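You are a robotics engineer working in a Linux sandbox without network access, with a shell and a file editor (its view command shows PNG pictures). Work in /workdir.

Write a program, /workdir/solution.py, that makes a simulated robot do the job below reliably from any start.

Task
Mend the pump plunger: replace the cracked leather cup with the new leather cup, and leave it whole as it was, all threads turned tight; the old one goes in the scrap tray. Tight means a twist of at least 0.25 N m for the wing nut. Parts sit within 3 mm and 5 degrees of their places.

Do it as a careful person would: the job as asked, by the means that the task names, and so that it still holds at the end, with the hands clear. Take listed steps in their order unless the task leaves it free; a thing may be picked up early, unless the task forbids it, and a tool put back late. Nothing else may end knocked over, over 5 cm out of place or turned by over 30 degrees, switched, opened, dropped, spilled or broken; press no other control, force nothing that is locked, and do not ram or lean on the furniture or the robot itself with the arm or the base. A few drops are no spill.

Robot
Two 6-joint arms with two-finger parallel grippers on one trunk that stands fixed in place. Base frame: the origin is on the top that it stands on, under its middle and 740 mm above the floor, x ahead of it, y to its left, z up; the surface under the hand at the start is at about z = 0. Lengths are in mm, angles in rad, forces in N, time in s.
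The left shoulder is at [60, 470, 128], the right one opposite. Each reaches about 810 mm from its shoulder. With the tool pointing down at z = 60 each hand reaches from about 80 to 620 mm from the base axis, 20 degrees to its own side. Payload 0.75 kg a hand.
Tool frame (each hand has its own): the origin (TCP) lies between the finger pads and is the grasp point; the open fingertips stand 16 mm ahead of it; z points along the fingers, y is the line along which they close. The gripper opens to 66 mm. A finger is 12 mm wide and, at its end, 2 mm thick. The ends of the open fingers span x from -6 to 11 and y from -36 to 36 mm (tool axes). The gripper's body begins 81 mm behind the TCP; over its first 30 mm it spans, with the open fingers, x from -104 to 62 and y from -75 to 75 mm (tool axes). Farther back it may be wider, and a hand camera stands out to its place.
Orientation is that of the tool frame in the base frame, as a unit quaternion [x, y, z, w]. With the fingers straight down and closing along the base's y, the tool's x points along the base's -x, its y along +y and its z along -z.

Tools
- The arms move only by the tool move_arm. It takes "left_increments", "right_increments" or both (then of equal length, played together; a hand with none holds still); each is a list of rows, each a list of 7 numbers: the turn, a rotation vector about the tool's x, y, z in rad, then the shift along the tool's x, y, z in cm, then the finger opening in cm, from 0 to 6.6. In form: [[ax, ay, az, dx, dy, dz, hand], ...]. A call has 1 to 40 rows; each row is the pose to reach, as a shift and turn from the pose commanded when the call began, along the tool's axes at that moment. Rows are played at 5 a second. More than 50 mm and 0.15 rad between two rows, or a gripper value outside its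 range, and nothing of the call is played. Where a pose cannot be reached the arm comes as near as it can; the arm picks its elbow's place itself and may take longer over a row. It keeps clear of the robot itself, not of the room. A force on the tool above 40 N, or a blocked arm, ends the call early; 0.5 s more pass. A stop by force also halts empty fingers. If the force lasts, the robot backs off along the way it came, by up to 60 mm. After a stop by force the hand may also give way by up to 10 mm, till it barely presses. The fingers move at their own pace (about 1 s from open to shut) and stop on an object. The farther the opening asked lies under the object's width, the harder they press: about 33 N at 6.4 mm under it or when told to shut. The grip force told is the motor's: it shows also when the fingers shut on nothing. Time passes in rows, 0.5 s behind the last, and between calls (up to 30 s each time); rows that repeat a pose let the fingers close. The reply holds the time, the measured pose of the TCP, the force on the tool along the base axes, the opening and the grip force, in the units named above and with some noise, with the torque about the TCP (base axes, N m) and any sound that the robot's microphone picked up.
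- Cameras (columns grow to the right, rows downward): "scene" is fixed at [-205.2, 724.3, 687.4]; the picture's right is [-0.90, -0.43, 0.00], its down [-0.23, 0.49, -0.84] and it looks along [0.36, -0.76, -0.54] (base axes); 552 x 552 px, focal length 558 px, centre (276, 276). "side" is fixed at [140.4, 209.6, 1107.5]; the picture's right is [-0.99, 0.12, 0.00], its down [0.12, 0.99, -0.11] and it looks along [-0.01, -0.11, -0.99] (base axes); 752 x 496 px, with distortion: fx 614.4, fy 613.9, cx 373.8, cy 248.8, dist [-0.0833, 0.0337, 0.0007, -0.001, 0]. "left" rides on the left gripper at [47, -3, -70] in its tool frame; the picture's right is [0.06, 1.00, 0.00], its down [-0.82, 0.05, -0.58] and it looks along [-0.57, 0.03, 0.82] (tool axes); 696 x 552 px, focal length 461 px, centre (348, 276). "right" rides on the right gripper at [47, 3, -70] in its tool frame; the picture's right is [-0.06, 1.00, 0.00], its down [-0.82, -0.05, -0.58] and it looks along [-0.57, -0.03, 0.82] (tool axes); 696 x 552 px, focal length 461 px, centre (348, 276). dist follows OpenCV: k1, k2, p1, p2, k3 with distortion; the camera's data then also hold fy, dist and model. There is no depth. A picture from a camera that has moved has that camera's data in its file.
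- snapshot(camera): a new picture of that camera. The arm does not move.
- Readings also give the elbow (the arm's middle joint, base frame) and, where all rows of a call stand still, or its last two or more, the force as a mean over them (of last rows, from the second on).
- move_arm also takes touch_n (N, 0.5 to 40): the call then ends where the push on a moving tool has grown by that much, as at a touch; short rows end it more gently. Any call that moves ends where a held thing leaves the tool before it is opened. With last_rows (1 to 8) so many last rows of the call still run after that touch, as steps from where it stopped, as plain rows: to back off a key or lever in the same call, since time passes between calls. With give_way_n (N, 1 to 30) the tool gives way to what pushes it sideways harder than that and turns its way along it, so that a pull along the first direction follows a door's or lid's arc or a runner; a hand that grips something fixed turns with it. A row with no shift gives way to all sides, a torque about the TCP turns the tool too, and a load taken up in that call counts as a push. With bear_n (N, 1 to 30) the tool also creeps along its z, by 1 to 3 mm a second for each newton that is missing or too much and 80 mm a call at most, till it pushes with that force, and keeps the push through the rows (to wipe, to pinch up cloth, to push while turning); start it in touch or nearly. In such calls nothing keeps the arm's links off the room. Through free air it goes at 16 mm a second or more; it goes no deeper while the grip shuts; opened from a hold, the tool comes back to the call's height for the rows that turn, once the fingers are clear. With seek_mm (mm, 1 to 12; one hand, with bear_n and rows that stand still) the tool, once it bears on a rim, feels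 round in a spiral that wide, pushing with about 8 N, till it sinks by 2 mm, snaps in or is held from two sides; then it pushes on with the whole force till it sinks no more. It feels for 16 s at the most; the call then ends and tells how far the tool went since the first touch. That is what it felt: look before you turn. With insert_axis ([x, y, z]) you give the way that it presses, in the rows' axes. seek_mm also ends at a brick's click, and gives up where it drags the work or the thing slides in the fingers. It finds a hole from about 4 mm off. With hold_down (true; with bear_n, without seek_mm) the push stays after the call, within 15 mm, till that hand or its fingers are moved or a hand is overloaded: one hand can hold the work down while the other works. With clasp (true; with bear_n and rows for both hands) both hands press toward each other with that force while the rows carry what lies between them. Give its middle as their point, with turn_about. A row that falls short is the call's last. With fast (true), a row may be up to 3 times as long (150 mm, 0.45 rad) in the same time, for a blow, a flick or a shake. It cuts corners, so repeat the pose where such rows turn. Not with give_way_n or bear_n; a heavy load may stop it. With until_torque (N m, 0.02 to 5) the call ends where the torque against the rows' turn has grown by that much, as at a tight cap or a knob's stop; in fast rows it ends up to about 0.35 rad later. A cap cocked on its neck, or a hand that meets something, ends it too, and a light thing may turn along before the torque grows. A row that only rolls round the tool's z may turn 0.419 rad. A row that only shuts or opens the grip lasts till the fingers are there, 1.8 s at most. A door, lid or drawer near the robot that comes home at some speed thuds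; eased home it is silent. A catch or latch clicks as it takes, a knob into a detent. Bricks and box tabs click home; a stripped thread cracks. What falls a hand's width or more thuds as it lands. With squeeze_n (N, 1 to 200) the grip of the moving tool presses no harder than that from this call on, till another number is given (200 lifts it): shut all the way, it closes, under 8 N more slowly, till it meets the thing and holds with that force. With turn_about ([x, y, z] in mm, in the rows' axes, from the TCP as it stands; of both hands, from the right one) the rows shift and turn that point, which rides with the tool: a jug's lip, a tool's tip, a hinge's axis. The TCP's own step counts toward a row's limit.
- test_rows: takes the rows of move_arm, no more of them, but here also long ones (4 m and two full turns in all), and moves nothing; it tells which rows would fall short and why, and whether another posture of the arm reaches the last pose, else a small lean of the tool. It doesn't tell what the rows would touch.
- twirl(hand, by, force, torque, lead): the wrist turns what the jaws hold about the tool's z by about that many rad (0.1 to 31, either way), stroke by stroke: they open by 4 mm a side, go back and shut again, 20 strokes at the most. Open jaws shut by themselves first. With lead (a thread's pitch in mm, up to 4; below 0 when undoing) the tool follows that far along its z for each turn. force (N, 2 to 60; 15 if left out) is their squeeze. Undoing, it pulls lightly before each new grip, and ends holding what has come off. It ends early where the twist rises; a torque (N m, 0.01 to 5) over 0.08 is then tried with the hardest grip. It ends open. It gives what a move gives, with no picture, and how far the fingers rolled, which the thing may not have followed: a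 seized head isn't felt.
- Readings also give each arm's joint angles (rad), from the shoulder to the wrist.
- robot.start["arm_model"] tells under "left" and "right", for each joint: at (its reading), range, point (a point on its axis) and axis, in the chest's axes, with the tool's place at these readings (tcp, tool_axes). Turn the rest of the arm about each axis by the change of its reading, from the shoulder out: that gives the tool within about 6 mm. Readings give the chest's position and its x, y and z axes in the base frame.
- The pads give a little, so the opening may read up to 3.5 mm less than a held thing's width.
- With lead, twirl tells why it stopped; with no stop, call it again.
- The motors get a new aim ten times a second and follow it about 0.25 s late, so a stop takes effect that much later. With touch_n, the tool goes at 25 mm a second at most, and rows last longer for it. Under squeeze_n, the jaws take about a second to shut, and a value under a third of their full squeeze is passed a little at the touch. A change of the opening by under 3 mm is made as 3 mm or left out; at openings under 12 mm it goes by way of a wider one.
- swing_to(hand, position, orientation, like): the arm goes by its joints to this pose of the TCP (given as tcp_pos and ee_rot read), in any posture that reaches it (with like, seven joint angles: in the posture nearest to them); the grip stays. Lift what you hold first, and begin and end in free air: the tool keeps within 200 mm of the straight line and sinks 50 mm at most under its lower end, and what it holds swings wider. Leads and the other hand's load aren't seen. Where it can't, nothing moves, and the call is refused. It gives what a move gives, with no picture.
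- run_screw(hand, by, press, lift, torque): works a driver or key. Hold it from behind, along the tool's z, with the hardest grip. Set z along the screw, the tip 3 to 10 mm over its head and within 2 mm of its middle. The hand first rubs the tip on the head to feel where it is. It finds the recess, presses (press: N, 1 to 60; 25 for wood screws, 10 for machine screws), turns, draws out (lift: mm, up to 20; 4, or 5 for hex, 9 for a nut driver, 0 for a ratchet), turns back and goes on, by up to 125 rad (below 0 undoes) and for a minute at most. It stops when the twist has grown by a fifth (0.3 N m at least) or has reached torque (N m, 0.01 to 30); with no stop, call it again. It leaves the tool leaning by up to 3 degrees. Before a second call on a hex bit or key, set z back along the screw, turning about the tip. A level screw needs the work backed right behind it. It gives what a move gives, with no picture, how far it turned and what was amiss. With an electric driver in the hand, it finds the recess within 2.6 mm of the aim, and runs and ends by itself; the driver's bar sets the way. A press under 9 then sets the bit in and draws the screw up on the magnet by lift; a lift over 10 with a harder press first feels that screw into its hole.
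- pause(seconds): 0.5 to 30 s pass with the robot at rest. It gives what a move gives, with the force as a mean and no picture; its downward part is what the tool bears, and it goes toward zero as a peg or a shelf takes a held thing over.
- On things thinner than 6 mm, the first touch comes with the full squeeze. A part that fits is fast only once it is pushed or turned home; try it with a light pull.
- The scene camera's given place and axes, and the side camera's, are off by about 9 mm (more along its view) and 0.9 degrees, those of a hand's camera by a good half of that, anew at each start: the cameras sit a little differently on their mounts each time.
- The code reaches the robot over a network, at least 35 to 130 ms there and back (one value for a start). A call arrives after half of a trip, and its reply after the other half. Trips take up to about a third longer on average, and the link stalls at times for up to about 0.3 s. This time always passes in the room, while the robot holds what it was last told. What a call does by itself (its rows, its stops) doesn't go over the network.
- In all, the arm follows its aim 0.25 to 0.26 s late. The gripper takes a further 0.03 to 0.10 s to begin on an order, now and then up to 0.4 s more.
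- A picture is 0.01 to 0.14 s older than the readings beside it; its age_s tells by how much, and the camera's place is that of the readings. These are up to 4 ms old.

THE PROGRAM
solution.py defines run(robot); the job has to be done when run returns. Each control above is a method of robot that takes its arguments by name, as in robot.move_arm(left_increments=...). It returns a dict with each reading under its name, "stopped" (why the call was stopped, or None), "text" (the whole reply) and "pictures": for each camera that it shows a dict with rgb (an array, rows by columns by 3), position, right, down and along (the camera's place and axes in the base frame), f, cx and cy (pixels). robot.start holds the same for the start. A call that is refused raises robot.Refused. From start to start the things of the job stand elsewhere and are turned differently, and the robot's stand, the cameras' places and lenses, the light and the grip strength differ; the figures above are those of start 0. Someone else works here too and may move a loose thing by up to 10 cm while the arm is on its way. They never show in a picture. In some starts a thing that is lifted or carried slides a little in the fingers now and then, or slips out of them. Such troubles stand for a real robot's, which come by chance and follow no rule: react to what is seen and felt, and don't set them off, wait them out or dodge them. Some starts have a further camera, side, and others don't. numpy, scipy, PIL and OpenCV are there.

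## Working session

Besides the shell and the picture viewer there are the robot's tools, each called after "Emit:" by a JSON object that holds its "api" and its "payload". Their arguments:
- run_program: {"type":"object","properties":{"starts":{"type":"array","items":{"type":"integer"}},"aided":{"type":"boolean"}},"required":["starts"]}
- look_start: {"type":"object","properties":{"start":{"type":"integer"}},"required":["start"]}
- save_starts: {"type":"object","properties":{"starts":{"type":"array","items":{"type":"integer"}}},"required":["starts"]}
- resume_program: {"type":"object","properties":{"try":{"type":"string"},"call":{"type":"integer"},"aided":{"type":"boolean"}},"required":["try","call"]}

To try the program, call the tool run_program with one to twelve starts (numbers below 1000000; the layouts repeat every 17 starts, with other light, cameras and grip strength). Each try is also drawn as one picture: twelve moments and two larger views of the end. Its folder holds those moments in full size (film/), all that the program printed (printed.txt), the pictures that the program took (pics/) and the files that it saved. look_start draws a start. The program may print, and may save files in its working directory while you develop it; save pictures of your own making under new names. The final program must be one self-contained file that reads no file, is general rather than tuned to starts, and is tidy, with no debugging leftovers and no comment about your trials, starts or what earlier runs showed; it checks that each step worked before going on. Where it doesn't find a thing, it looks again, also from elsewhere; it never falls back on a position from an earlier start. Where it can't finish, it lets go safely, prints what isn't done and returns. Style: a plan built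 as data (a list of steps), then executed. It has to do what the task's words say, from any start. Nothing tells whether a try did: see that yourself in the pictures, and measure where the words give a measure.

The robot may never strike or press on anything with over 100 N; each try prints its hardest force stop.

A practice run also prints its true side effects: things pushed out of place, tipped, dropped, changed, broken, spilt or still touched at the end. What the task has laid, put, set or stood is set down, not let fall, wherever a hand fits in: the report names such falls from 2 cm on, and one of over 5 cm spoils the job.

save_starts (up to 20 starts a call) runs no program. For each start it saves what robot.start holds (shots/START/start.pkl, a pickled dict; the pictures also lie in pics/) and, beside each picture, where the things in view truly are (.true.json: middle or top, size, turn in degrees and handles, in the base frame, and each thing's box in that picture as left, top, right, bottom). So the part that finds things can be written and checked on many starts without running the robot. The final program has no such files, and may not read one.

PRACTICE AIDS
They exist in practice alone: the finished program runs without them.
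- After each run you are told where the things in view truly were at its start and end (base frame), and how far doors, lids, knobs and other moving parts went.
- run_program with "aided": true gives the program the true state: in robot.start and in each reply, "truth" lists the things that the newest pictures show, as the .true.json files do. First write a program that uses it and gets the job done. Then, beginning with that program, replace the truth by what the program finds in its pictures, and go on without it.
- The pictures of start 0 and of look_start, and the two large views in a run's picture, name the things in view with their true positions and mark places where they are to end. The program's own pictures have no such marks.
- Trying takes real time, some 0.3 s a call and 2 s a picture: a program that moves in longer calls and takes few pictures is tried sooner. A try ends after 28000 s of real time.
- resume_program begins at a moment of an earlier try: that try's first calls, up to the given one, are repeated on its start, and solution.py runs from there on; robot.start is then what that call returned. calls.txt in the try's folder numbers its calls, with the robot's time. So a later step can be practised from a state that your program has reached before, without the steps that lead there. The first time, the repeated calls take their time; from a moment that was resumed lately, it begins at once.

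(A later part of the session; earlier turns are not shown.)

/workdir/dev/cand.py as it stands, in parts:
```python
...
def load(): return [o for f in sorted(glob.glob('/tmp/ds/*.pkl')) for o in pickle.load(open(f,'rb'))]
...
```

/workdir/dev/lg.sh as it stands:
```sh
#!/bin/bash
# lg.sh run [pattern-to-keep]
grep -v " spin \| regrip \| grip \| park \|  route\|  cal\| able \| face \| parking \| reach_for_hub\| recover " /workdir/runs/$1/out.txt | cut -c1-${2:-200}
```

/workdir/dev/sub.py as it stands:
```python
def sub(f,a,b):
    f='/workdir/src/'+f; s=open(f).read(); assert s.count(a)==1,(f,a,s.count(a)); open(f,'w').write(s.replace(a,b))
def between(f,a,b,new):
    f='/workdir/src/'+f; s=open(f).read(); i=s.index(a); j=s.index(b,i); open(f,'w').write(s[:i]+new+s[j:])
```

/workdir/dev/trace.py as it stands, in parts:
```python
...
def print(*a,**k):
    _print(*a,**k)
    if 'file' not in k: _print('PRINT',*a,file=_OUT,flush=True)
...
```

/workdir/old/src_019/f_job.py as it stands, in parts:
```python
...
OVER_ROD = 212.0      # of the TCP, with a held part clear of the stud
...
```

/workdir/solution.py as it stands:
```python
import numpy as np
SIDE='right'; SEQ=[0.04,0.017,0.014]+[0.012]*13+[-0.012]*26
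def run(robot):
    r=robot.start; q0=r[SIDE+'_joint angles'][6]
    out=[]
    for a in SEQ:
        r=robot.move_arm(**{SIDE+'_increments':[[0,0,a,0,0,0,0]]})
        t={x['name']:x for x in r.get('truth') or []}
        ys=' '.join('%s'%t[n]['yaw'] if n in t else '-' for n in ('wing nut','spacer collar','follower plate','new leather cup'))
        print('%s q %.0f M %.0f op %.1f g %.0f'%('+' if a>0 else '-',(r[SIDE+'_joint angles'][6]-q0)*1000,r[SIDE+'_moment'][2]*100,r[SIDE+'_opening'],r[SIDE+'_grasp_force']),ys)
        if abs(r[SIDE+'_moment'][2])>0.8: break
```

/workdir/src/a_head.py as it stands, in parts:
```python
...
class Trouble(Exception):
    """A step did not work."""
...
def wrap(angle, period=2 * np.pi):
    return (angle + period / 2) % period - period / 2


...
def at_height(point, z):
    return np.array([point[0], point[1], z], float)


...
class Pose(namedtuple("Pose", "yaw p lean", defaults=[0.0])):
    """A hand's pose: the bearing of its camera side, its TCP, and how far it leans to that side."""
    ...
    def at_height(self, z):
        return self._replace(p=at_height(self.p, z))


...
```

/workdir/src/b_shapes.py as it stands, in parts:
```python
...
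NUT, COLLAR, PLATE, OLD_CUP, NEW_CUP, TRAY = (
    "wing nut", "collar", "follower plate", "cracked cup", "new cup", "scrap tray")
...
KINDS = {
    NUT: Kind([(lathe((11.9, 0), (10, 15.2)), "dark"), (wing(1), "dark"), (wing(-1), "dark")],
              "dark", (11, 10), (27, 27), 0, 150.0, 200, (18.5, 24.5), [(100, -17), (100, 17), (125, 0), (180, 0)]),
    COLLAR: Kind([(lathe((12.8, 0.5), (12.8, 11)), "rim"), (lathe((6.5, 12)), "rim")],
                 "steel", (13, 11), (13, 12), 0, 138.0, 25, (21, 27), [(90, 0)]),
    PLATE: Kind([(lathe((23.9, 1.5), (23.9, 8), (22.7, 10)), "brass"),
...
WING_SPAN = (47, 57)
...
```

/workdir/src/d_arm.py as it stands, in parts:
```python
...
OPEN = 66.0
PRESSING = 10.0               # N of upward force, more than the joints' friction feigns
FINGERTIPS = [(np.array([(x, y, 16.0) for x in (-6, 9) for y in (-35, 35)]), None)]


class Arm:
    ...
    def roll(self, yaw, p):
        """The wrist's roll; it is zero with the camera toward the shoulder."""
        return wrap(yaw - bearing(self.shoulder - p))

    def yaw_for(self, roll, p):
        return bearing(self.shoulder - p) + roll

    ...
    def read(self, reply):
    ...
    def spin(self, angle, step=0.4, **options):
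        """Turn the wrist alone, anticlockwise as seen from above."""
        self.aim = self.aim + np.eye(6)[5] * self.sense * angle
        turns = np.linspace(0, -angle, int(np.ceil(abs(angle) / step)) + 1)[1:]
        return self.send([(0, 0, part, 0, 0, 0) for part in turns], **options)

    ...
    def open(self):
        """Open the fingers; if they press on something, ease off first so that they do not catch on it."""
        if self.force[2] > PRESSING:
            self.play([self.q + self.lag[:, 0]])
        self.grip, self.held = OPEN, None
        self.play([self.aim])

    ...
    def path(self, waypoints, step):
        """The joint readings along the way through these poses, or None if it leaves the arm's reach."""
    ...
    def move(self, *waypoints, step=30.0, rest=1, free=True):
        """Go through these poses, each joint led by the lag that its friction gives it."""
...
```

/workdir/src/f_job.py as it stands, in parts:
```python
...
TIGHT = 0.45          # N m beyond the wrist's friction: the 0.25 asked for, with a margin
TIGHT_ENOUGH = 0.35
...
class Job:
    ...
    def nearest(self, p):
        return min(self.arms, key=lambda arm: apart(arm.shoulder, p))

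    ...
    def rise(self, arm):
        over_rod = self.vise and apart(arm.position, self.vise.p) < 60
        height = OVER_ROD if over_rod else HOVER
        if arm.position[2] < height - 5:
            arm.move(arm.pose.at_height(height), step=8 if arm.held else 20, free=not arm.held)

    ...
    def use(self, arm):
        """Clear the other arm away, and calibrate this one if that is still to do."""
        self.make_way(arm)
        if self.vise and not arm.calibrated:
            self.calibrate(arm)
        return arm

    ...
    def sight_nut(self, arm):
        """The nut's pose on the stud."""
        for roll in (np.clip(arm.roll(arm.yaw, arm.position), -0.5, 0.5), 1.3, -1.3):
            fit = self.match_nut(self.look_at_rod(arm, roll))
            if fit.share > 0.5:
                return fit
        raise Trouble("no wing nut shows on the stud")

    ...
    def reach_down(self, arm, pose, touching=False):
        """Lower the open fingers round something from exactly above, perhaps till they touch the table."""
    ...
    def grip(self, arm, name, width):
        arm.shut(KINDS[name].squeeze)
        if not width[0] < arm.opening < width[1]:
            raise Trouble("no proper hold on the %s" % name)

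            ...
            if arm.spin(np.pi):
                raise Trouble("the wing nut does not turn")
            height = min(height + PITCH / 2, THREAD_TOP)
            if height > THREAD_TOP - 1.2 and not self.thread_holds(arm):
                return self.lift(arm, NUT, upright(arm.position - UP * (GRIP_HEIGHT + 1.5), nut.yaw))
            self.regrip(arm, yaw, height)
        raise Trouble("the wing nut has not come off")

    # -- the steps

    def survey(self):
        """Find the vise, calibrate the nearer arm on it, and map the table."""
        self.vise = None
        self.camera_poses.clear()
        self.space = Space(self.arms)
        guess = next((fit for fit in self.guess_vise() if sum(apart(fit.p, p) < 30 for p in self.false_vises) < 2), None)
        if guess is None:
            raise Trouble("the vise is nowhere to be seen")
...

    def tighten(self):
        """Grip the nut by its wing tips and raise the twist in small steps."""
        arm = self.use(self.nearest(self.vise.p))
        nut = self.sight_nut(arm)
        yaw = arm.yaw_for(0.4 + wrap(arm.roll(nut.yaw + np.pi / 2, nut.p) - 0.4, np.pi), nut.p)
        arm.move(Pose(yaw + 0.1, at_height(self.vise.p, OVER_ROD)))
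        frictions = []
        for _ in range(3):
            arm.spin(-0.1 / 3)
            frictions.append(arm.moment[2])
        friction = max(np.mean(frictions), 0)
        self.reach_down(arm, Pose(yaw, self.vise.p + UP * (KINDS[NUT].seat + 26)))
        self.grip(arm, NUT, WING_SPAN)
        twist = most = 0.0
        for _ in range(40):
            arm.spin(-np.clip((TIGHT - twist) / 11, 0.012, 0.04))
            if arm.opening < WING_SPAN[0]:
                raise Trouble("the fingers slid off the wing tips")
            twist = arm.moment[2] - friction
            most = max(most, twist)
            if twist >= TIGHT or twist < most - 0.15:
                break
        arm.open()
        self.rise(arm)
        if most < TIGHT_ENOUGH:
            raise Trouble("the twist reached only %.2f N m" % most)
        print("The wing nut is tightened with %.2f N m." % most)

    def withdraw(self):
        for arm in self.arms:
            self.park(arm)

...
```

```bash
cd /workdir; python - <<'E'
import pickle
rec=pickle.load(open('/workdir/runs/037_start1009/rec.pkl','rb'))
for i in [392,393,394,395,409,410,411,431,432,433]:
    n,kw,r=rec[i]; print(i,n,[ [round(x,4) for x in row] for row in kw.get('left_increments',[])],{k:v for k,v in kw.items() if 'incr' not in k and k!='like'},r.get('left_moment'),r.get('left_ft_force'),r.get('left_joint angles'),r.get('left_opening'),r.get('clock'))
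print(rec[394][2]['text'])
E
grep -l "short by" runs/*/out.txt | wc -l; grep -h "short by" runs/0[23]*/out.txt | cut -c1-220 | tail -20
```

```text
392 move_arm [[0.0, 0.0, 0.0164, 0.0, 0.0, 0.0, 0.0]] {} [0.19, -0.01, 0.41] [1.9, -7.0, 4.9] [1.314, 0.099, 0.0, 1.623, -0.031, 1.428, 0.026] 53.7 589.9
393 move_arm [[0.0, 0.0, 0.012, 0.0, 0.0, 0.0, 0.0]] {} [-0.02, -0.04, 0.45] [0.5, -6.0, 3.3] [1.314, 0.099, 0.0, 1.623, -0.031, 1.428, 0.023] 53.7 590.7
394 move_arm [[0.0, 0.0, 0.0, 0.0, 0.0, 0.0, 6.6]] {} [0.07, 0.08, 0.0] [0.5, -2.0, 0.6] [1.314, 0.099, 0.0, 1.623, -0.033, 1.428, 0.021] 65.7 592.5
395 move_arm [[0.0049, -0.013, -0.003, -0.0111, 0.1048, -2.3713, 6.6], [0.0048, -0.013, -0.0048, 0.0237, 0.1702, -4.2038, 6.6], [0.0048, -0.013, -0.0048, 0.0237, 0.1702, -4.2038, 6.6]] {} [-0.15, -0.1, 0.02] [0.7, -0.1, -3.8] [1.314, 0.082, 0.0, 1.531, -0.024, 1.545, 0.023] 65.7 593.7
409 move_arm [[0.0, 0.0, 0.0155, 0.0, 0.0, 0.0, 0.0]] {} [-0.07, 0.08, 0.48] [-1.7, -1.0, 3.5] [1.314, 0.098, 0.0, 1.623, -0.031, 1.428, 0.021] 53.7 606.8
410 move_arm [[0.0, 0.0, 0.0, 0.0, 0.0, 0.0, 6.6]] {} [0.11, 0.07, -0.01] [0.9, -1.8, 1.2] [1.314, 0.098, 0.0, 1.623, -0.033, 1.428, 0.021] 65.7 608.2
411 move_arm [[0.0057, -0.0144, -0.0025, -0.0357, 0.1143, -2.3902, 6.6], [0.0056, -0.0143, -0.0043, -0.0007, 0.1792, -4.1897, 6.6], [0.0056, -0.0143, -0.0043, -0.0007, 0.1792, -4.1897, 6.6]] {} [-0.18, -0.04, 0.0] [-0.4, -0.8, -3.8] [1.312, 0.089, 0.0, 1.532, -0.026, 1.531, 0.016] 65.7 609.4
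431 move_arm [[0.0, 0.0, 0.0145, 0.0, 0.0, 0.0, 0.0]] {} [0.18, -0.04, 0.5] [-2.0, -0.9, 0.2] [1.311, 0.098, 0.0, 1.621, -0.026, 1.435, 0.019] 53.6 627.5
432 move_arm [[0.0, 0.0, 0.0, 0.0, 0.0, 0.0, 6.6]] {} [0.16, 0.09, 0.03] [0.7, -0.9, -0.2] [1.311, 0.098, 0.0, 1.621, -0.026, 1.433, -0.033] 65.6 628.5
433 move_arm [[-0.0007, -0.0086, 0.0002, 0.1175, -0.0884, -2.2099, 6.6], [-0.0008, -0.0086, -0.0015, 0.1472, -0.0337, -3.9953, 6.6], [-0.0008, -0.0086, -0.0015, 0.1472, -0.0337, -3.9953, 6.6]] {} [-0.2, 0.03, -0.01] [1.0, -0.8, -3.8] [1.316, 0.086, 0.0, 1.52, -0.031, 1.545, -0.03] 65.6 629.7
clock: 592.5
left_tcp_pos: [163.7, 100.6, 175.7]
left_ee_rot: [0.603, 0.798, 0.015, 0.007]
left_ft_force: [0.5, -2.0, 0.6]
left_mean force: [0.19, -1.27, 1.29]
left_moment: [0.07, 0.08, 0.0]
left_opening: 65.7
left_grasp_force: 0.1
left_joint angles: [1.314, 0.099, 0.0, 1.623, -0.033, 1.428, 0.021]
left_elbow: [83.0, 384.0, 421.1]
left hand out of reach, approached as far as the arm can: row 1 (row 1: the arm can't take that pose from this posture; short by 0.0 mm and 0.052 rad)
right_tcp_pos: [222.5, -301.5, 328.9]
right_ee_rot: [-0.359, 0.933, 0.01, -0.003]
right_ft_force: [0.0, -0.4, 0.4]
right_mean force: [0.12, -0.07, 0.12]
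right_moment: [-0.04, 0.0, 0.01]
right_opening: 66.0
right_grasp_force: 0.1
right_joint angles: [0.787, -0.36, 0.0, 1.593, 0.021, 1.904, 0.058]
right_elbow: [24.8, -505.0, 430.1]
left joints allow a turn about the tool's z of: [2.967, -2.967]
chest position: [0.1, -0.1, 127.9]
chest axes: [[1.0, 0.0, 0.0], [0.0, 1.0, 0.0], [0.0, 0.0, 1.0]]
18
#775 test_rows t=None right hand would fall short: row 19 (row 19: joint 6 at its end (1 is at the shoulder); short by 9.0 mm and 3.491 rad; another posture of the arm reaches the last pose)
#776 test_rows t=None right hand would fall short: row 19 (row 19: joint 6 at its end (1 is at the shoulder); short by 13.0 mm and 3.491 rad; another posture of the arm reaches the last pose)
#839 test_rows t=None right hand would fall short: row 19 (row 19: joint 6 at its end (1 is at the shoulder); short by 9.0 mm and 3.491 rad; another posture of the arm reaches the last pose)
#840 test_rows t=None right hand would fall short: row 19 (row 19: joint 6 at its end (1 is at the shoulder); short by 13.0 mm and 3.491 rad; another posture of the arm reaches the last pose)
#903 test_rows t=None right hand would fall short: row 19 (row 19: joint 6 at its end (1 is at the shoulder); short by 10.0 mm and 3.491 rad; another posture of the arm reaches the last pose)
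#904 test_rows t=None right hand would fall short: row 19 (row 19: joint 6 at its end (1 is at the shoulder); short by 13.0 mm and 3.491 rad; another posture of the arm reaches the last pose)
#967 test_rows t=None right hand would fall short: row 19 (row 19: joint 6 at its end (1 is at the shoulder); short by 10.0 mm and 3.491 rad; another posture of the arm reaches the last pose)
#968 test_rows t=None right hand would fall short: row 19 (row 19: joint 6 at its end (1 is at the shoulder); short by 13.0 mm and 3.491 rad; another posture of the arm reaches the last pose)
#969 test_rows t=None right hand would fall short: row 19 (row 19: joint 6 at its end (1 is at the shoulder); short by 10.0 mm and 3.491 rad; another posture of the arm reaches the last pose)
#970 test_rows t=None right hand would fall short: row 19 (row 19: joint 6 at its end (1 is at the shoulder); short by 13.0 mm and 3.491 rad; another posture of the arm reaches the last pose)
#971 test_rows t=None right hand would fall short: row 19 (row 19: joint 6 at its end (1 is at the shoulder); short by 10.0 mm and 3.491 rad; another posture of the arm reaches the last pose)
#972 test_rows t=None right hand would fall short: row 19 (row 19: joint 6 at its end (1 is at the shoulder); short by 13.0 mm and 3.491 rad; another posture of the arm reaches the last pose)
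#162 move_arm t=275.9 left hand out of reach, approached as far as the arm can: row 4 (row 4: the arm can't take that pose from this posture; short by 5.0 mm and 0.017 rad)
#369 test_rows t=None right hand would fall short: row 6, 7, 8 (row 6: the arm can't take that pose from this posture; short by 7.0 mm and 0.105 rad; another posture of the arm reaches the last pose)
#370 test_rows t=None right hand would fall short: row 6, 7 (row 6: the arm can't take that pose from this posture; short by 15.0 mm and 0.14 rad; another posture of the arm reaches the last pose)
#405 test_rows t=None right hand would fall short: row 6, 7, 8, 9, 10, 11, 12 (row 6: the arm can't take that pose from this posture; short by 10.0 mm and 0.122 rad; another posture of the arm reaches the last pose)
#170 test_rows t=None left hand would fall short: row 22, 23 (row 22: the arm would meet the robot's body; short by 8.0 mm and 0.052 rad; another posture of the arm reaches the last pose)
#171 test_rows t=None left hand would fall short: row 25 (row 25: the arm would meet the robot's body; short by 13.0 mm and 0.087 rad; another posture of the arm reaches the last pose)
#394 move_arm t=592.5 left hand out of reach, approached as far as the arm can: row 1 (row 1: the arm can't take that pose from this posture; short by 0.0 mm and 0.052 rad)
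#410 move_arm t=608.2 left hand out of reach, approached as far as the arm can: row 1 (row 1: the arm can't take that pose from this posture; short by 0.0 mm and 0.052 rad)
```

```bash
cd /workdir; cat > dev/exp_tw.py <<'E'
import numpy as np
SIDE='right'; SEQ=[0.04,0.017,0.014]+[0.012]*13+[0.02]*25
def run(robot):
    r=robot.start; q0=r[SIDE+'_joint angles'][6]
    for a in SEQ:
        r=robot.move_arm(**{SIDE+'_increments':[[0,0,a,0,0,0,0]]})
        t={x['name']:x for x in r.get('truth') or []}
        ys=' '.join('%s'%t[n]['yaw'] if n in t else '-' for n in ('wing nut',))
        print('%.0f/%.0f op %.1f'%((r[SIDE+'_joint angles'][6]-q0)*1000,r[SIDE+'_moment'][2]*100,r[SIDE+'_opening']),ys,[l for l in r['text'].split('\n') if 'sound' in l or 'heard' in l or 'crack' in l],end=' | ')
        if abs(r[SIDE+'_moment'][2])>1.5: break
    r=robot.move_arm(**{SIDE+'_increments':[[0,0,0,0,0,0,6.6]]})
E
cp dev/exp_tw.py solution.py
```

```text
(no output)
```

Emit:
{"api": "resume_program", "payload": {"try": "037_start1000", "call": 342, "aided": true}}

```text
start 1000: the program ran to its end; ended at 548 s after 42 calls; force stops 0; side effects: none; picture: runs/040_start1000/film.png
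truly, at the start (base frame, mm): new leather cup middle [337.0, 23.0, 9.0], turned 149.0 degrees; follower plate middle [184.0, -42.0, 130.0], turned 45.0 degrees; spacer collar middle [184.0, -42.0, 144.0], turned 45.0 degrees; wing nut middle [184.0, -42.0, 163.0], turned 45.0 degrees; cracked leather cup middle [184.0, -42.0, 113.0], turned 45.0 degrees; scrap top [106.0, -244.0, 4.0], turned 85.0 degrees; leaflet middle [205.0, 251.0, 133.0], turned 31.0 degrees; scrap tray middle [106.0, -244.0, 14.0], turned 85.0 degrees
truly, at the end (base frame, mm): new leather cup middle [184.0, -42.0, 113.0], turned 162.0 degrees; follower plate middle [184.0, -43.0, 130.0], turned 51.0 degrees; spacer collar middle [184.0, -42.0, 144.0], turned 51.0 degrees; wing nut middle [184.0, -42.0, 163.0], turned -174.0 degrees; cracked leather cup middle [106.0, -243.0, 13.0], turned 9.0 degrees; scrap top [106.0, -244.0, 4.0], turned 85.0 degrees; scrap tray middle [106.0, -244.0, 14.0], turned 85.0 degrees; leaflet middle [205.0, 251.0, 133.0], turned 31.0 degrees; pipe paste tin middle [-71.0, 71.0, 25.0], turned 65.0 degrees; pump grease tin middle [-184.0, -99.0, 35.0], turned 65.0 degrees
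14/30 op 53.6 172.0 [] | 19/30 op 53.6 172.0 [] | 21/45 op 53.6 172.0 [] | 30/45 op 53.6 172.0 [] | 54/40 op 53.6 171.0 [] | 82/23 op 53.6 169.0 [] | 101/17 op 53.6 168.0 [] | 113/18 op 53.6 167.0 [] | 119/15 op 53.6 167.0 [] | 129/19 op 53.6 166.0 [] | 133/30 op 53.6 166.0 [] | 134/35 op 53.6 166.0 [] | 141/48 op 53.6 166.0 [] | 148/49 op 53.6 166.0 [] | 160/52 op 53.6 166.0 [] | 173/53 op 53.6 166.0 [] | 201/42 op 53.9 166.0 [] | 222/40 op 53.6 165.0 [] | 246/36 op 53.6 165.0 [] | 265/36 op 53.6 165.0 [] | 290/33 op 53.4 165.0 [] | 312/28 op 53.4 165.0 [] | 361/9 op 52.8 164.0 [] | 363/16 op 52.8 164.0 [] | 387/19 op 52.8 164.0 [] | 433/-5 op 51.9 164.0 [] | 468/-13 op 35.4 171.0 [] | 468/1 op 35.1 171.0 [] | 480/6 op 35.1 171.0 [] | 496/7 op 34.8 171.0 [] | 522/11 op 34.8 171.0 [] | 550/3 op 34.5 171.0 [] | 567/0 op 34.2 171.0 [] | 588/-1 op 34.2 171.0 [] | 616/-4 op 29.3 179.0 [] | 621/7 op 20.3 -168.0 [] | 642/5 op 20.3 -169.0 [] | 661/8 op 20.3 -170.0 [] | 681/8 op 20.3 -171.0 [] | 700/10 op 20.3 -173.0 [] | 719/9 op 20.3 -174.0 [] |
```

```bash
cd /workdir; python - <<'E'
import pickle,glob,numpy as np
out=[]
for d in sorted(glob.glob('runs/0[23]*/rec.pkl')):
    try: rec=pickle.load(open(d,'rb'))
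    except Exception as e: continue
    g=[(r[s+'_grasp_force'],r[s+'_moment'][2]) for n,kw,r in rec if isinstance(r,dict) for s in ('left','right') if s+'_opening' in r and 53<r[s+'_opening']<54.5 and r[s+'_moment'][2]>0.25]
    if g: out.append((round(float(np.median([x[0] for x in g])),1),max(x[1] for x in g)))
print(sorted(out))
E
grep -n "1004" -l runs/037_start1004/* | head -2; dev/lg.sh 037_start1004 | cut -c1-200 | sed -n 1,200p | grep -n -B12 -A14 "does not lie" | head -80
```

```text
[(11.5, 0.31), (11.5, 0.31), (22.2, 0.49), (24.0, 0.48), (24.1, 0.47), (25.1, 0.5), (25.2, 0.52), (26.1, 0.52), (26.8, 0.48), (26.8, 0.5), (26.9, 0.49), (27.0, 0.46), (27.0, 0.49), (27.1, 0.46), (27.1, 0.48), (27.2, 0.49), (28.6, 0.46), (28.9, 0.46), (30.2, 0.47), (31.7, 0.46), (31.8, 0.52), (31.9, 0.52), (32.7, 0.51), (32.7, 0.56), (32.8, 0.47), (32.8, 0.48), (32.8, 0.49), (32.8, 0.49), (32.9, 0.55), (33.0, 0.5), (33.0, 0.54), (33.1, 0.5), (33.1, 0.51), (33.2, 0.52), (33.2, 0.54)]
21-#123-125 set_down [R, [ 270. -130.    0.]] TROUBLE the collar left the fingers
22-PRINT Trying to lay the collar aside: the collar left the fingers.
23-#126-129 shows_on_rod [R, collar] -> False rod+[ -2.6 -10.5 214.9] roll 0.00 F[2. 3. 3.] Mz 0.03 op 65.9 
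24-#129-144 scan [[ 270.46 -130.33    0.  ]] -> [view, view, view, view]  
25-#144 spot collar 0.47 -> Fit([ 258.7 -266.3   -0.7] yaw 0 tilt 0.0 sh 0.51)  | others [(-384, 352, 0, 0.25), (-392, 343, 0, 0.24)]
26-#146 hover Pose([ 258.7 -266.3   17.8] yaw -134 lean 0.00) rank 0 gap 33
27-#147 spot collar 0.26 -> Fit([ 264.7 -258.1   -2.2] yaw -0 tilt 0.0 sh 0.33)  | others []
28-#147-151 reach_down [R, Pose([ 264.7 -258.1   16.3] yaw -134 lean 0.00)] -> None [ 264.3 -257.5   16. ] roll -0.00 F[-0.  0.  3.] Mz -0.03 op 65.9 
29-#152-153 lift [R, collar, Fit([ 264.7 -258.1   -2.2] yaw -0 tilt 0.0 sh 0.33)] -> None [ 262.4 -257.2   61.1] roll -0.00 F[ 0.  0. -5.] Mz -0.05 op 25.5 Fit([ 0.2 -0.  17.9] yaw 0 tilt 180.0 sh 1.00)
30-#155 hover Pose([ 230.1 -189.8   17.4] yaw -106 lean 0.00) rank 0 gap 31
31-#156-156 sight_hold [view] -> None [ 228.2 -189.8   61.4] roll 0.26 F[-1. -1.  1.] Mz 0.01 op 25.5 Fit([ 0.2 -0.  17.9] yaw 0 tilt 180.0 sh 0.00)
32-#162 spot collar 0.26 -> None  | others [(234, -184, 97, 0.24)]
33:#153-162 set_down [R, [ 230. -190.    0.]] TROUBLE the collar does not lie where it was set down
34:PRINT Trying to lay the collar aside: the collar does not lie where it was set down.
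35-#162-177 scan [[ 230. -190.    0.]] -> [view, view, view, view]  
36-#177 spot collar 0.47 -> Fit([ 220.7 -196.2   12.7] yaw 141 tilt 92.8 sh 0.67)  | others [(-98, -246, 0, 0.22), (434, 172, 0, 0.19)]
37-#179 hover Pose([ 226.4 -189.2   16.4] yaw 231 lean -0.65) rank 0 gap 3
38-#180 spot collar 0.26 -> Fit([ 221.7 -196.5   12.6] yaw 142 tilt 88.6 sh 0.64)  | others []
39-#180-185 reach_down [R, Pose([ 227.1 -189.7   16.4] yaw 232 lean -0.65)] -> None [ 226.1 -190.1   17.2] roll -0.13 F[1. 2. 3.] Mz -0.07 op 65.5 
40-#186-187 lift [R, collar, Fit([ 221.7 -196.5   12.6] yaw 142 tilt 88.6 sh 0.64)] -> None [ 225.6 -192.2   58.6] roll -0.13 F[-0. -0. -5.] Mz 0.02 op 23.3 Fit([4.  0.  6.3] yaw 90 tilt 129.0 sh 1.00)
41-#189 hover Pose([ 291.8 -221.6   17.1] yaw -43 lean 0.89) rank 0 gap 40
42-#190-190 sight_hold [view] -> None [ 291.3 -222.2   62. ] roll 1.58 F[-6. -2.  1.] Mz -0.02 op 23.3 Fit([ 6.5 -0.1  2.4] yaw 90 tilt 128.2 sh 0.82)
43-#197 spot collar 0.26 -> Fit([ 285.9 -213.2   -1.2] yaw 0 tilt 0.0 sh 0.53)  | others []
44-#187-197 set_down [R, [ 290. -220.    0.]] -> view [ 291.1 -221.5   62.6] roll -0.00 F[-0.  1.  3.] Mz 0.00 op 65.5 
45-=== #197 lay the follower plate aside t=306.0
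46-#200-206 reach_down [R, Pose([190.4 -23.  140.5] yaw -106 lean 0.00)] -> None rod+[  0.7  -0.2 139.2] roll -0.00 F[-1. -3. -3.] Mz -0.01 op 65.5 
47-#207-208 lift [R, follower plate, Fit([190.4 -23.  122. ] yaw 0 tilt 0.0 sh 0.00)] -> None rod+[  0.5   1.1 207.6] roll -0.00 F[-1. -7. -6.] Mz 0.01 op 44.8 Fit([ 0.1 -0.  17.5] yaw -0 tilt 179.8 sh 1
48-#210 hover Pose([  70.1 -170.    16.1] yaw -182 lean -0.00) rank 0 gap 18grep: runs/037_start1004/film: Is a directory
grep: runs/037_start1004/pics: Is a directory
```

```bash
cd /workdir; python - <<'E'
import sys; sys.path.insert(0,'dev')
from sub import sub, between
f='src/f_job.py'
s=open(f).read()
a=s.index('    def tighten(self):'); b=s.index('    def withdraw(self):')
s=s[:a]+'''    def tighten(self):
        """Twist the nut till it withstands the twist; where it gave way instead, grip it anew."""
        arm = self.use(self.nearest(self.vise.p))
        for least in (TIGHT, TIGHT, TIGHT_ENOUGH):
            twist = self.twist_wings(arm)
            if twist >= least:
                print("The wing nut is tightened with %.2f N m." % twist)
                return
        raise Trouble("the twist reached only %.2f N m" % twist)

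'''+s[b:]
new='''    def twist_wings(self, arm):
        """Grip the nut by its wing tips and turn in small steps till the twist is high or falls off; returns its peak."""
        nut = self.sight_nut(arm)
        yaw = arm.yaw_for(0.4 + wrap(arm.roll(nut.yaw + np.pi / 2, nut.p) - 0.4, np.pi), nut.p)
        arm.move(Pose(yaw + 0.1, at_height(self.vise.p, OVER_ROD)))
        frictions = []
        for _ in range(3):
            arm.spin(-0.1 / 3)
            frictions.append(arm.moment[2])
        friction = max(np.mean(frictions), 0)
        self.reach_down(arm, Pose(yaw, self.vise.p + UP * (KINDS[NUT].seat + 26)))
        self.grip(arm, NUT, WING_SPAN)
        twist = peak = 0.0
        for _ in range(40):
            arm.spin(-np.clip((TIGHT - twist) / 11, 0.012, 0.04))
            if arm.opening < WING_SPAN[0]:
                raise Trouble("the fingers slid off the wing tips")
            twist = arm.moment[2] - friction
            peak = max(peak, twist)
            if twist >= TIGHT or twist < peak - 0.15:
                break
        arm.open()
        self.rise(arm)
        return peak

    # -- the steps
'''
s=s.replace('    # -- the steps\n',new,1)
open(f,'w').write(s)
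sub('src/d_arm.py','''        """Open the fingers; if they press on something, ease off first so that they do not catch on it."""
        if self.force[2] > PRESSING:''','''        """Open the fingers; if they press on something or twist it, ease off first so that they do not catch on it."""
        if self.force[2] > PRESSING or abs(self.moment[2]) > TWISTING:''')
sub('src/d_arm.py','''more than the joints' friction feigns
''','''more than the joints' friction feigns
TWISTING = 0.25               # N m about the vertical, likewise
''')
E
cat src/b_shapes.py src/c_view.py
```

```text
# ---------------------------------------------------------------- shapes
# A shape is a list of convex solids (points, colour), lowest first. The colour names the
# picture signal that rises into the solid; a "rim" is any edge, and None only hides others.

def rounded_box(x, y, z, radius):
    bounds = np.array([x, y, z], float)
    ways = [heading(a * DEG) * np.cos(b * DEG) + UP * np.sin(b * DEG)
            for b in (0, 30, 60) for a in (0, 30, 60, 90)] + [UP]
    corner = np.diff(bounds).ravel() / 2 - radius + radius * np.array(ways)
    signs = [(a, b, c) for a in (-1, 1) for b in (-1, 1) for c in (-1, 1)]
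    return np.concatenate([bounds.mean(1) + corner * sign for sign in signs])


def lathe(*profile):
    """Rings of (radius, z)."""
    ring = np.array([heading(a) for a in np.arange(0, 360, 5) * DEG])
    return np.concatenate([ring * radius + UP * z for radius, z in profile])


def wing(side):
    outline = [(8, 1), (18.7, 6.3), (26.9, 17.2), (26.9, 21.5), (21.1, 26.5), (17.5, 23.8), (8, 14.5)]
    return np.array([(side * r, y, z) for r, z in outline for y in (-2.25, 2.25)], float)


def placed(shape, R, p):
    return [(points @ R.T + p, colour) for points, colour in shape]


def fingers(opening):
    """Both fingers in the tool frame, as the hand camera sees their outline."""
    corners = np.array([(16.5, 20.3, -26.2), (8.3, 0.27, 16.5), (-1.5, -0.21, 15.3), (-22.7, 5.87, -41.3)])
    return [(corners + [0, opening / 2, 0]) * [1, side, 1] for side in (-1, 1)]


NUT, COLLAR, PLATE, OLD_CUP, NEW_CUP, TRAY = (
    "wing nut", "collar", "follower plate", "cracked cup", "new cup", "scrap tray")

# A part: its shape, the colour, radius and height of the patch by which it is spotted, its
# radius and height, the heights of its bore's mouth and of its seat on the rod, the force
# to grip it with, the openings that then tell of a proper hold, and the other ways
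# it can lie, as a tilt and a turn about its own axis in degrees.
Kind = namedtuple("Kind", "shape colour patch bulk mouth seat squeeze width sides")
CUP = lathe((29.1, 0), (29.1, 12), (28.3, 15), (25, 18))
KINDS = {
    NUT: Kind([(lathe((11.9, 0), (10, 15.2)), "dark"), (wing(1), "dark"), (wing(-1), "dark")],
              "dark", (11, 10), (27, 27), 0, 150.0, 200, (18.5, 24.5), [(100, -17), (100, 17), (125, 0), (180, 0)]),
    COLLAR: Kind([(lathe((12.8, 0.5), (12.8, 11)), "rim"), (lathe((6.5, 12)), "rim")],
                 "steel", (13, 11), (13, 12), 0, 138.0, 25, (21, 27), [(90, 0)]),
    PLATE: Kind([(lathe((23.9, 1.5), (23.9, 8), (22.7, 10)), "brass"),
                 (lathe((12, 16)), "rim"), (lathe((6.5, 16)), "rim")],
                "brass", (24, 9), (24, 16), 0, 122.0, 25, (41, 49), [(90, 0), (180, 0)]),
    OLD_CUP: Kind([(CUP, "worn"), (lathe((6.4, 18)), "rim")],
                  "worn", (29, 13), (29, 18), 15, 104.0, 12, (48, 60), [(90, 0), (180, 0)]),
    NEW_CUP: Kind([(CUP, "orange"), (lathe((6.4, 18)), "rim")],
                  "orange", (29, 13), (29, 18), 15, 104.0, 12, (48, 60), [(90, 0), (180, 0)]),
}
WING_TIPS = 19.4      # their height on the nut
WING_SPAN = (47, 57)
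STUD_TOP = 163.9
THREAD_TOP = 160.4
PITCH = 1.75
TRAY_FLOOR = 4.0

# The vise in its own frame: the plunger rod at the origin, x toward the handle.
VISE = [(rounded_box((-75.8, 86.1), (-50.9, 50.9), (0, 10.9), 4.8), "blue"),
        (rounded_box((-60.5, 75.6), (-28.4, 28.4), (5, 42), 5.6), "blue"),
        (rounded_box((13.9, 40.6), (-40.3, 40.3), (41, 73.7), 4.7), "blue"),
        (rounded_box((-40.3, -13.9), (-40.3, 40.3), (41, 73.7), 4.7), "blue"),
        (rounded_box((-14, 14), (-42, 42), (50, 75), 1), None),
        (rounded_box((75, 110), (-8, 8), (20, 38), 1), None),
        (rounded_box((92, 108), (-62, 62), (24, 34), 1), None)]


def vise_shape(stack):
    """The vise with these parts on the rod. Loose ones have play, so then the stud counts instead."""
    parts = [solid for name in stack if name != NUT
             for solid in placed(KINDS[name].shape[:1], np.eye(3), UP * KINDS[name].seat)]
    if NUT in stack:
        return VISE + parts + [(lathe((13, 138), (13, 176)), None)]
    below = [(points, None) for points, _ in parts] or [(lathe((23.4, 109), (23.4, 115.2)), "brass")]
    return VISE + below + [(lathe((6.5, 120), (6.5, THREAD_TOP)), None), (lathe((5.0, STUD_TOP)), "rim")]


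def lowest(shape, R):
    """How far the shape reaches below its origin when it is turned so."""
    return -min((points @ R[2]).min() for points, _ in shape)


def lies(name, side, level, eye, centre):
    """Poses of a part at rest on this side, turned all ways, whose patch the eye sees in line with the centre."""
    kind = KINDS[name]
    tipped = turn([side[0] * DEG, 0, 0]) @ turn(UP * side[1] * DEG)
    span = 360 if side[0] % 180 else 180 if name == NUT else 1
    height = level + lowest(kind.shape, tipped) + tipped[2, 2] * kind.patch[1]
    patch = centre + (eye - centre) * (height - centre[2]) / (eye[2] - centre[2])
    turns = [turn(UP * yaw) @ tipped for yaw in np.arange(0, span, 15) * DEG]
    return [Fit(R, patch - R[:, 2] * kind.patch[1], 0.0) for R in turns]


def squeezed(name, opening):
    """A part's shape between the fingers, where leather gives way."""
    (body, colour), *rest = KINDS[name].shape
    return [(body * [1, min((opening + 1) / 58, 1) if body is CUP else 1, 1], colour), *rest]


# ---------------------------------------------------------------- pictures

class Lens:
    def __init__(self, picture):
        self.focus = np.array([picture["f"], picture.get("fy") or picture["f"]], float)
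        self.centre = np.array([picture["cx"], picture["cy"]], float) - 0.5
        self.dist = picture.get("dist")

    def bend(self, xy):
        if self.dist is None:
            return xy
        k1, k2, p1, p2, k3 = self.dist
        x, y = xy[..., 0], xy[..., 1]
        rr = np.minimum(x * x + y * y, 1.0)
        gain = 1 + rr * (k1 + rr * (k2 + rr * k3))
        return np.stack([x * gain + 2 * p1 * x * y + p2 * (rr + 2 * x * x),
                         y * gain + 2 * p2 * x * y + p1 * (rr + 2 * y * y)], -1)

    def project(self, pose, points):
        local = (points - pose[1]) @ pose[0]
        return self.centre + self.focus * self.bend(local[..., :2] / np.maximum(local[..., 2:], 5))


class Edges:
    """Outline points of a model, each with the edge pixel found for it."""

    def __init__(self, points, pixels, normals, solid, sought):
        self.points, self.pixels, self.normals = points, pixels, normals
        self.solid, self.sought = solid, sought
        self.weights = np.full(len(points), 60 / max(len(points), 15))

    def gaps(self, lens, pose, points=None):
        points = self.points if points is None else points
        return ((lens.project(pose, points) - self.pixels) * self.normals).sum(1)


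def peaks(score, grid, near, reach, spacing, least):
    """Up to four (score, place) maxima within reach of a place."""
    score = score * (np.linalg.norm(grid - near[:2], axis=2) < reach)
    found = []
    while len(found) < 4 and score.max() > least:
        around = np.linalg.norm(grid - grid[np.unravel_index(score.argmax(), score.shape)], axis=2) < spacing
        found.append((score.max(), np.r_[grid[around & (score > 0.93 * score.max())].mean(0), 0]))
        score = score * ~around
    return found


class View:
    """A picture and the best known pose of its camera."""

    def __init__(self, picture):
        self.rgb = np.asarray(picture["rgb"])
        self.lens = Lens(picture)
        axes = np.column_stack([picture["right"], picture["down"], picture["along"]])
        self.pose = Rotation.from_matrix(axes).as_matrix(), np.array(picture["position"], float)
        self.size = np.array(self.rgb.shape[1::-1])
        self.hidden = np.zeros(self.rgb.shape[:2], np.uint8)

    def project(self, points):
        return self.lens.project(self.pose, np.asarray(points, float))

    def sample(self, image, pixels, outside=0.0):
        return ndimage.map_coordinates(image, [pixels[..., 1], pixels[..., 0]], order=1, cval=outside)

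    def hide(self, polygon):
        """Leave this part of the picture, and a little more, out of all fits."""
        corners = [np.round(polygon).astype(np.int32)]
        cv2.fillPoly(self.hidden, corners, 1)
        cv2.polylines(self.hidden, corners, True, 1, 9)

    def hide_balls(self, balls):
        for centre, radius in zip(balls[:, :3], balls[:, 3]):
            if (centre - self.pose[1]) @ self.pose[0][:, 2] > 2 * radius:
                cv2.circle(self.hidden, self.project(centre).astype(int).tolist(), int(radius * self.scale(centre)), 1, -1)

    def shows(self, pixels, border=4):
        inside = ((pixels > border) & (pixels < self.size - 1 - border)).all(-1)
        spots = np.where(inside[..., None], pixels, 0).astype(int)
        return inside & (self.hidden[spots[..., 1], spots[..., 0]] == 0)

    @cached_property
    def tones(self):
        """How red, yellow and light each pixel is, judged against the wood of the table under this light."""
        r, g, b = cv2.split(cv2.GaussianBlur(self.rgb.astype(np.float32), (0, 0), 1) + 4)
        tones = red, yellow, light = np.log(r / g), np.log(g / b), np.log(r + g + b)
        warm = (red > 0.05) & (red < 0.38) & (yellow > 0.19) & (yellow < 0.55) & (light > 5)
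        wood = [np.median(tone[warm]) for tone in tones] if warm.sum() > 2000 else (0.2, 0.32, 5.7)
        return [tone - of_wood for tone, of_wood in zip(tones, wood)]

    @cached_property
    def colours(self):
        """Masks of each colour."""
        red, yellow, light = self.tones
        masks = {"wood": (abs(red) < 0.07) & (abs(yellow) < 0.12) & (light > -0.8),
                 "shade": (red > -0.05) & (yellow < 0.12) & (light < -0.5),
                 "orange": (abs(red - 0.29) < 0.12) & (abs(yellow - 0.17) < 0.15),
                 "red": (red > 0.25) & (yellow < 0.02),
                 "pink": (red > 0.1) & (yellow < -0.1),
                 "blue": (red + yellow < -0.88) & (red < -0.35),
                 "brass": (yellow > 0.2) & (abs(red) < 0.17),
                 "dark": (light < -0.4) & (red < -0.12),
                 "worn": (light < -0.1) & (abs(red + 0.07) < 0.12) & (abs(yellow + 0.27) < 0.13),
                 "steel": (light > 0.15) & (yellow < -0.17)}
        masks["ground"] = masks["wood"] | masks["shade"] | masks["red"] | masks["pink"]
        return {name: mask.astype(np.float32) for name, mask in masks.items()}

    @cached_property
    def signals(self):
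        """Images that rise steeply into things of each colour."""
        r, g, b = cv2.split(self.rgb.astype(np.float32))
        total = r + g + b + 30
        shade = self.colours["shade"] * (self.tones[2] + 0.5)
        maps = {"blue": 4 * np.clip((b - r) / total, -0.2, 0.05), "brass": (r + g - 2 * b) / 200,
                "dark": shade - np.log(total), "worn": np.log(b + 10) / 2 - np.log(r + 10),
                "orange": 6 * (r - g) / total, "rim": (g + b) / 240,
                "finger": (np.min([r, g, b], 0) - 2 * np.max([r, g, b], 0)) / 150}
        return {name: cv2.GaussianBlur(m, (0, 0), 0.7) for name, m in maps.items()}

    def share(self, colour, grid, z, inner, outer):
        """For each point of a square grid, the seen share of a ring round it that has this colour."""
        cell = grid[1, 0, 0] - grid[0, 0, 0]
        pixels = self.project(np.dstack([grid, np.full(grid.shape[:2], z)]))
        seen = self.shows(pixels, 0).astype(np.float32)
        span = np.arange(-(outer // cell), outer // cell + 1) * cell
        radii = np.hypot(*np.meshgrid(span, span))
        ring = ((radii >= inner) & (radii <= outer)).astype(np.float32)
        have, seen = (cv2.filter2D(m, -1, ring / ring.sum(), borderType=cv2.BORDER_CONSTANT)
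                      for m in (self.sample(self.colours[colour], pixels) * seen, seen))
        return have / np.maximum(seen, 0.6)

    def outline(self, shape, gap=5.0):
        """Visible points of each solid's outline: (solid, points, pixels, normals)."""
        hulls = []
        for points, _ in shape:
            pixels = self.project(points)
            order = cv2.convexHull(pixels.astype(np.float32), returnPoints=False).ravel()
            corners = pixels[order]
            sides = np.roll(corners, -1, 0) - corners
            lengths = np.maximum(np.linalg.norm(sides, axis=1), 1e-9)
            hulls.append((order, corners, sides, lengths, sides[:, ::-1] * [1, -1] / lengths[:, None]))
        for i, ((points, colour), (order, corners, sides, lengths, normals)) in enumerate(zip(shape, hulls)):
            if colour is None or not 10 < lengths.sum() < 6000:
                continue
            ends = np.r_[0, np.cumsum(lengths)]
            along = np.linspace(0, ends[-1], max(30, int(ends[-1] / gap)), endpoint=False)
            k = np.searchsorted(ends, along, "right") - 1
            part = ((along - ends[k]) / lengths[k])[:, None]
            a, b = points[order[k]], points[np.roll(order, -1)[k]]
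            depth_a, depth_b = [(end - self.pose[1]) @ self.pose[0][:, 2:] for end in (a, b)]
            spots = a + (b - a) * part * depth_a / (part * depth_a + (1 - part) * depth_b)
            pixels = self.project(spots)
            seen = self.shows(pixels)
            for j, (_, others, _, _, outward) in enumerate(hulls):
                if j > i or (j < i and shape[j][1] == colour != "rim"):
                    seen &= (pixels @ outward.T - (others * outward).sum(1)).max(1) > 3
            yield i, spots[seen], pixels[seen], normals[k][seen]

    def nearest_edge(self, colour, pixels, normals, reach):
        """Where the colour's signal falls most steeply along each normal."""
        steps = np.arange(-reach - 1, reach + 1.01, 0.5)
        line = np.clip(pixels[:, None] + normals[:, None] * steps[:, None], 0, self.size - 1)
        values = self.sample(self.signals[colour], line)
        fall, steps = values[:, :-2] - values[:, 2:], steps[1:-1]
        fall = abs(fall) if colour == "rim" else fall
        best = np.clip(np.argmax(fall * np.exp(-0.5 * (steps / reach) ** 2), 1), 1, len(steps) - 2)
        a, b, c = (fall[np.arange(len(best)), best + k] for k in (-1, 0, 1))
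        shift = steps[best] + 0.5 * np.clip(0.5 * (a - c) / np.minimum(a - 2 * b + c, -1e-6), -1, 1)
        return pixels + normals * shift[:, None], b > 0.04

    def edges(self, shape, reach):
        found, sought = [(np.zeros((0, 3)), np.zeros((0, 2)), np.zeros((0, 2)), np.zeros(0, int))], 0
        for i, points, pixels, normals in self.outline(shape):
            sought += len(points)
            if len(points):
                pixels, good = self.nearest_edge(shape[i][1], pixels, normals, reach)
                found.append((points[good], pixels[good], normals[good], np.full(good.sum(), i)))
        return Edges(*map(np.concatenate, zip(*found)), sought)

    def contrast(self, shape, width):
        """A quick measure of how well the shape's outline parts its colour from the rest."""
        total = 0.0
        for i, _, pixels, normals in self.outline(shape, 8.0):
            inside, outside = (self.sample(self.signals[shape[i][1]], np.clip(pixels + w * normals, 0, self.size - 1))
                               for w in (-width, width))
            total += np.clip(abs(inside - outside) if shape[i][1] == "rim" else inside - outside, -0.4, 0.4).sum()
        return total

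    def scale(self, point):
        """Pixels to a millimetre at this point."""
        return self.lens.focus[0] / max((point - self.pose[1]) @ self.pose[0][:, 2], 40)

    def align(self, shape, guess, sigma, reach):
        """Lay the shape on the picture from this pose on; sigma bounds the shift and the turn."""
        def pose(x):
            return turn(x[3:]) @ guess.R, guess.p + x[:3]

        def gaps(x):
            R, p = pose(x)
            return edges.gaps(self.lens, self.pose, points @ R.T + p), edges.weights

        x = np.zeros(6)
        for reach in np.geomspace(max(reach, 4), 3, 4):
            edges = self.edges(placed(shape, *pose(x)), reach)
            if len(edges.points) < 12:
                return guess._replace(share=0.0)
            points = (edges.points - pose(x)[1]) @ pose(x)[0]
            x = robust_fit(gaps, x, np.maximum(sigma, 1e-4), np.zeros(6), max(reach / 4, 0.6), 3)
        tolerance = max(1.2, 0.4 * self.scale(guess.p))
        return Fit(*pose(x), np.sum(abs(gaps(x)[0]) < tolerance) / max(edges.sought, 30))

    def match(self, shape, guesses, sigma, slack, keep=3):
        """The best fit from the most promising of these guesses, each good to slack mm."""
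        reach = min(slack * self.scale(guesses[0].p), 30)
        if len(guesses) > keep:
            guesses = sorted(guesses, key=lambda g: -self.contrast(placed(shape, g.R, g.p), max(reach / 2, 2)))
        return max((self.align(shape, guess, sigma, reach) for guess in guesses[:keep]), key=lambda fit: fit.share)

    def spot_vise(self, near, reach):
        """(score, place) where brass stands over blue."""
        grid = square_grid(near, reach + 70, 5)
        score = self.share("blue", grid, 40, 0, 65) * self.share("brass", grid, 128, 0, 24)
        return peaks(score, grid, near, reach, 100, 0.02)

    def find_vise(self, stack, near, yaws, tilt):
        """The fit of the vise near a place, for a camera whose tilt is known this well."""
        places = [place for _, place in self.spot_vise(near, 110)] or [near]
        guesses = [upright(places[0] + [x, y, 0], yaw) for yaw in yaws for x in (-7, 7) for y in (-7, 7)]
        return self.match(vise_shape(stack), guesses, [20, 20, 12, tilt, tilt, 0.15], 14, 6)

    def handle_share(self, fit):
        """How much steel shows where the vise at this pose has its handle."""
        bar = np.mgrid[88:112:2, -60:61:2, 29:30].reshape(3, -1).T
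        return self.sample(self.colours["steel"], self.project(bar @ fit.R.T + fit.p)).mean()

    def anchor(self, seen, true):
        """Move the camera so that what was seen at one pose stands at its true one."""
        R = true.R @ seen.R.T
        self.pose = R @ self.pose[0], true.p + R @ (self.pose[1] - seen.p)

    def surround(self, shape):
        """The share of a ring round the shape that is in view and shows bare ground."""
        points = np.concatenate([points for points, _ in shape])
        width = 2 + 2.5 * self.scale(points.mean(0))
        return sum(self.sample(self.colours["ground"], pixels + width * normals).sum()
                   for _, _, pixels, normals in self.outline([(points, "rim")], np.inf)) / 30

    def on_table(self, name, guesses):
        """The best fit of a part at rest in one of these poses; the bore shows which way up a disc is."""
        kind, leaning = KINDS[name], abs(guesses[0].R[2, 2]) < 0.9
        sigma = [6, 6, 1, 0.04 * leaning, 0.04 * leaning, 0.2 * (leaning or name == NUT)]
        if len(guesses) == 1:
            guesses = [guesses[0].shifted(x, y, 0) for x in range(-8, 9, 4) for y in range(-8, 9, 4)]
        fit = self.match(kind.shape, guesses, sigma, kind.patch[0] / 4 + 1)
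        if name == NUT:
            return fit._replace(share=fit.share - 0.1 * fit.fallen)
        bore = lathe((6.4, kind.bulk[1] if (self.pose[1] - fit.p) @ fit.R[:, 2] > 0 else kind.mouth))
        bore = self.align([(bore, "rim")], fit, [0.5, 0.5, 0.5, 0, 0, 0], 1.5 * self.scale(fit.p))
        return fit._replace(share=fit.share * (0.65 + 0.35 * bore.share) - 0.05 * fit.fallen)

    def find(self, name, near, reach):
        """Fits of this part within reach of a place and on that level, their share cut by what crowds or hides them."""
        kind, level = KINDS[name], near[2]
        radius, height = kind.patch
        grid = square_grid(near, reach + radius + 30, radius / 6)
        patch = self.share(kind.colour, grid, level + height, 0, radius)
        score = (patch > 0.3) * patch * self.share("ground", grid, level, 1.25 * radius + 6, 1.25 * radius + 20)
        for blob, place in peaks(score, grid, near, reach, 2 * radius, 0.15):
            fit = max((self.on_table(name, lies(name, side, level, self.pose[1], at_height(place, level + height)))
                       for side in ((0, 0), *kind.sides)), key=lambda fit: fit.share)
            yield fit._replace(share=(2 * fit.share + blob) / 3 * self.surround(placed(kind.shape, fit.R, fit.p)))

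    def find_again(self, name, fit):
        """The fit of a part near the pose in which another picture showed it."""
        fit = self.on_table(name, [fit])
        return fit._replace(share=fit.share * self.surround(placed(KINDS[name].shape, fit.R, fit.p)))

    def tray_votes(self, grid):
        """1 where the picture is red over a tray's whole height, -1 where it shows the table."""
        red, wood = ([self.sample(self.colours[colour], self.project(np.dstack([grid, np.full(grid.shape[:2], z)])))
                      for z in (3, 25)] for colour in ("red", "wood"))
        return np.minimum(*red) - np.maximum(*wood)


def find_tray(views, near, reach):
    """The fit of the red rectangle that these pictures agree on; of equal ones, the nearest."""
    grid = square_grid(near, reach + 100, 4)
    votes = np.clip(sum(view.tray_votes(grid) for view in views), -1, 1).astype(np.float32)
    distance = np.linalg.norm(grid - near[:2], axis=2)
    fits = []
    for yaw in np.arange(0, np.pi, 7.5 * DEG):
        kernel = (abs(square_grid((0, 0), 96, 4) @ turn(UP * yaw)[:2, :2]) < (72, 57)).all(2).astype(np.float32)
        score = cv2.filter2D(votes, -1, kernel / kernel.sum(), borderType=cv2.BORDER_CONSTANT)
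        score = np.where(distance < reach, score - 1e-4 * distance, -1)
        fits.append(upright(np.r_[grid[np.unravel_index(score.argmax(), score.shape)], 0], yaw, score.max()))
    return max(fits, key=lambda fit: fit.share)
Traceback (most recent call last):
  File "<stdin>", line 46, in <module>
  File "/workdir/dev/sub.py", line 2, in sub
    f='/workdir/src/'+f; s=open(f).read(); assert s.count(a)==1,(f,a,s.count(a)); open(f,'w').write(s.replace(a,b))
                           ~~~~^^^
FileNotFoundError: [Errno 2] No such file or directory: '/workdir/src/src/d_arm.py'
```

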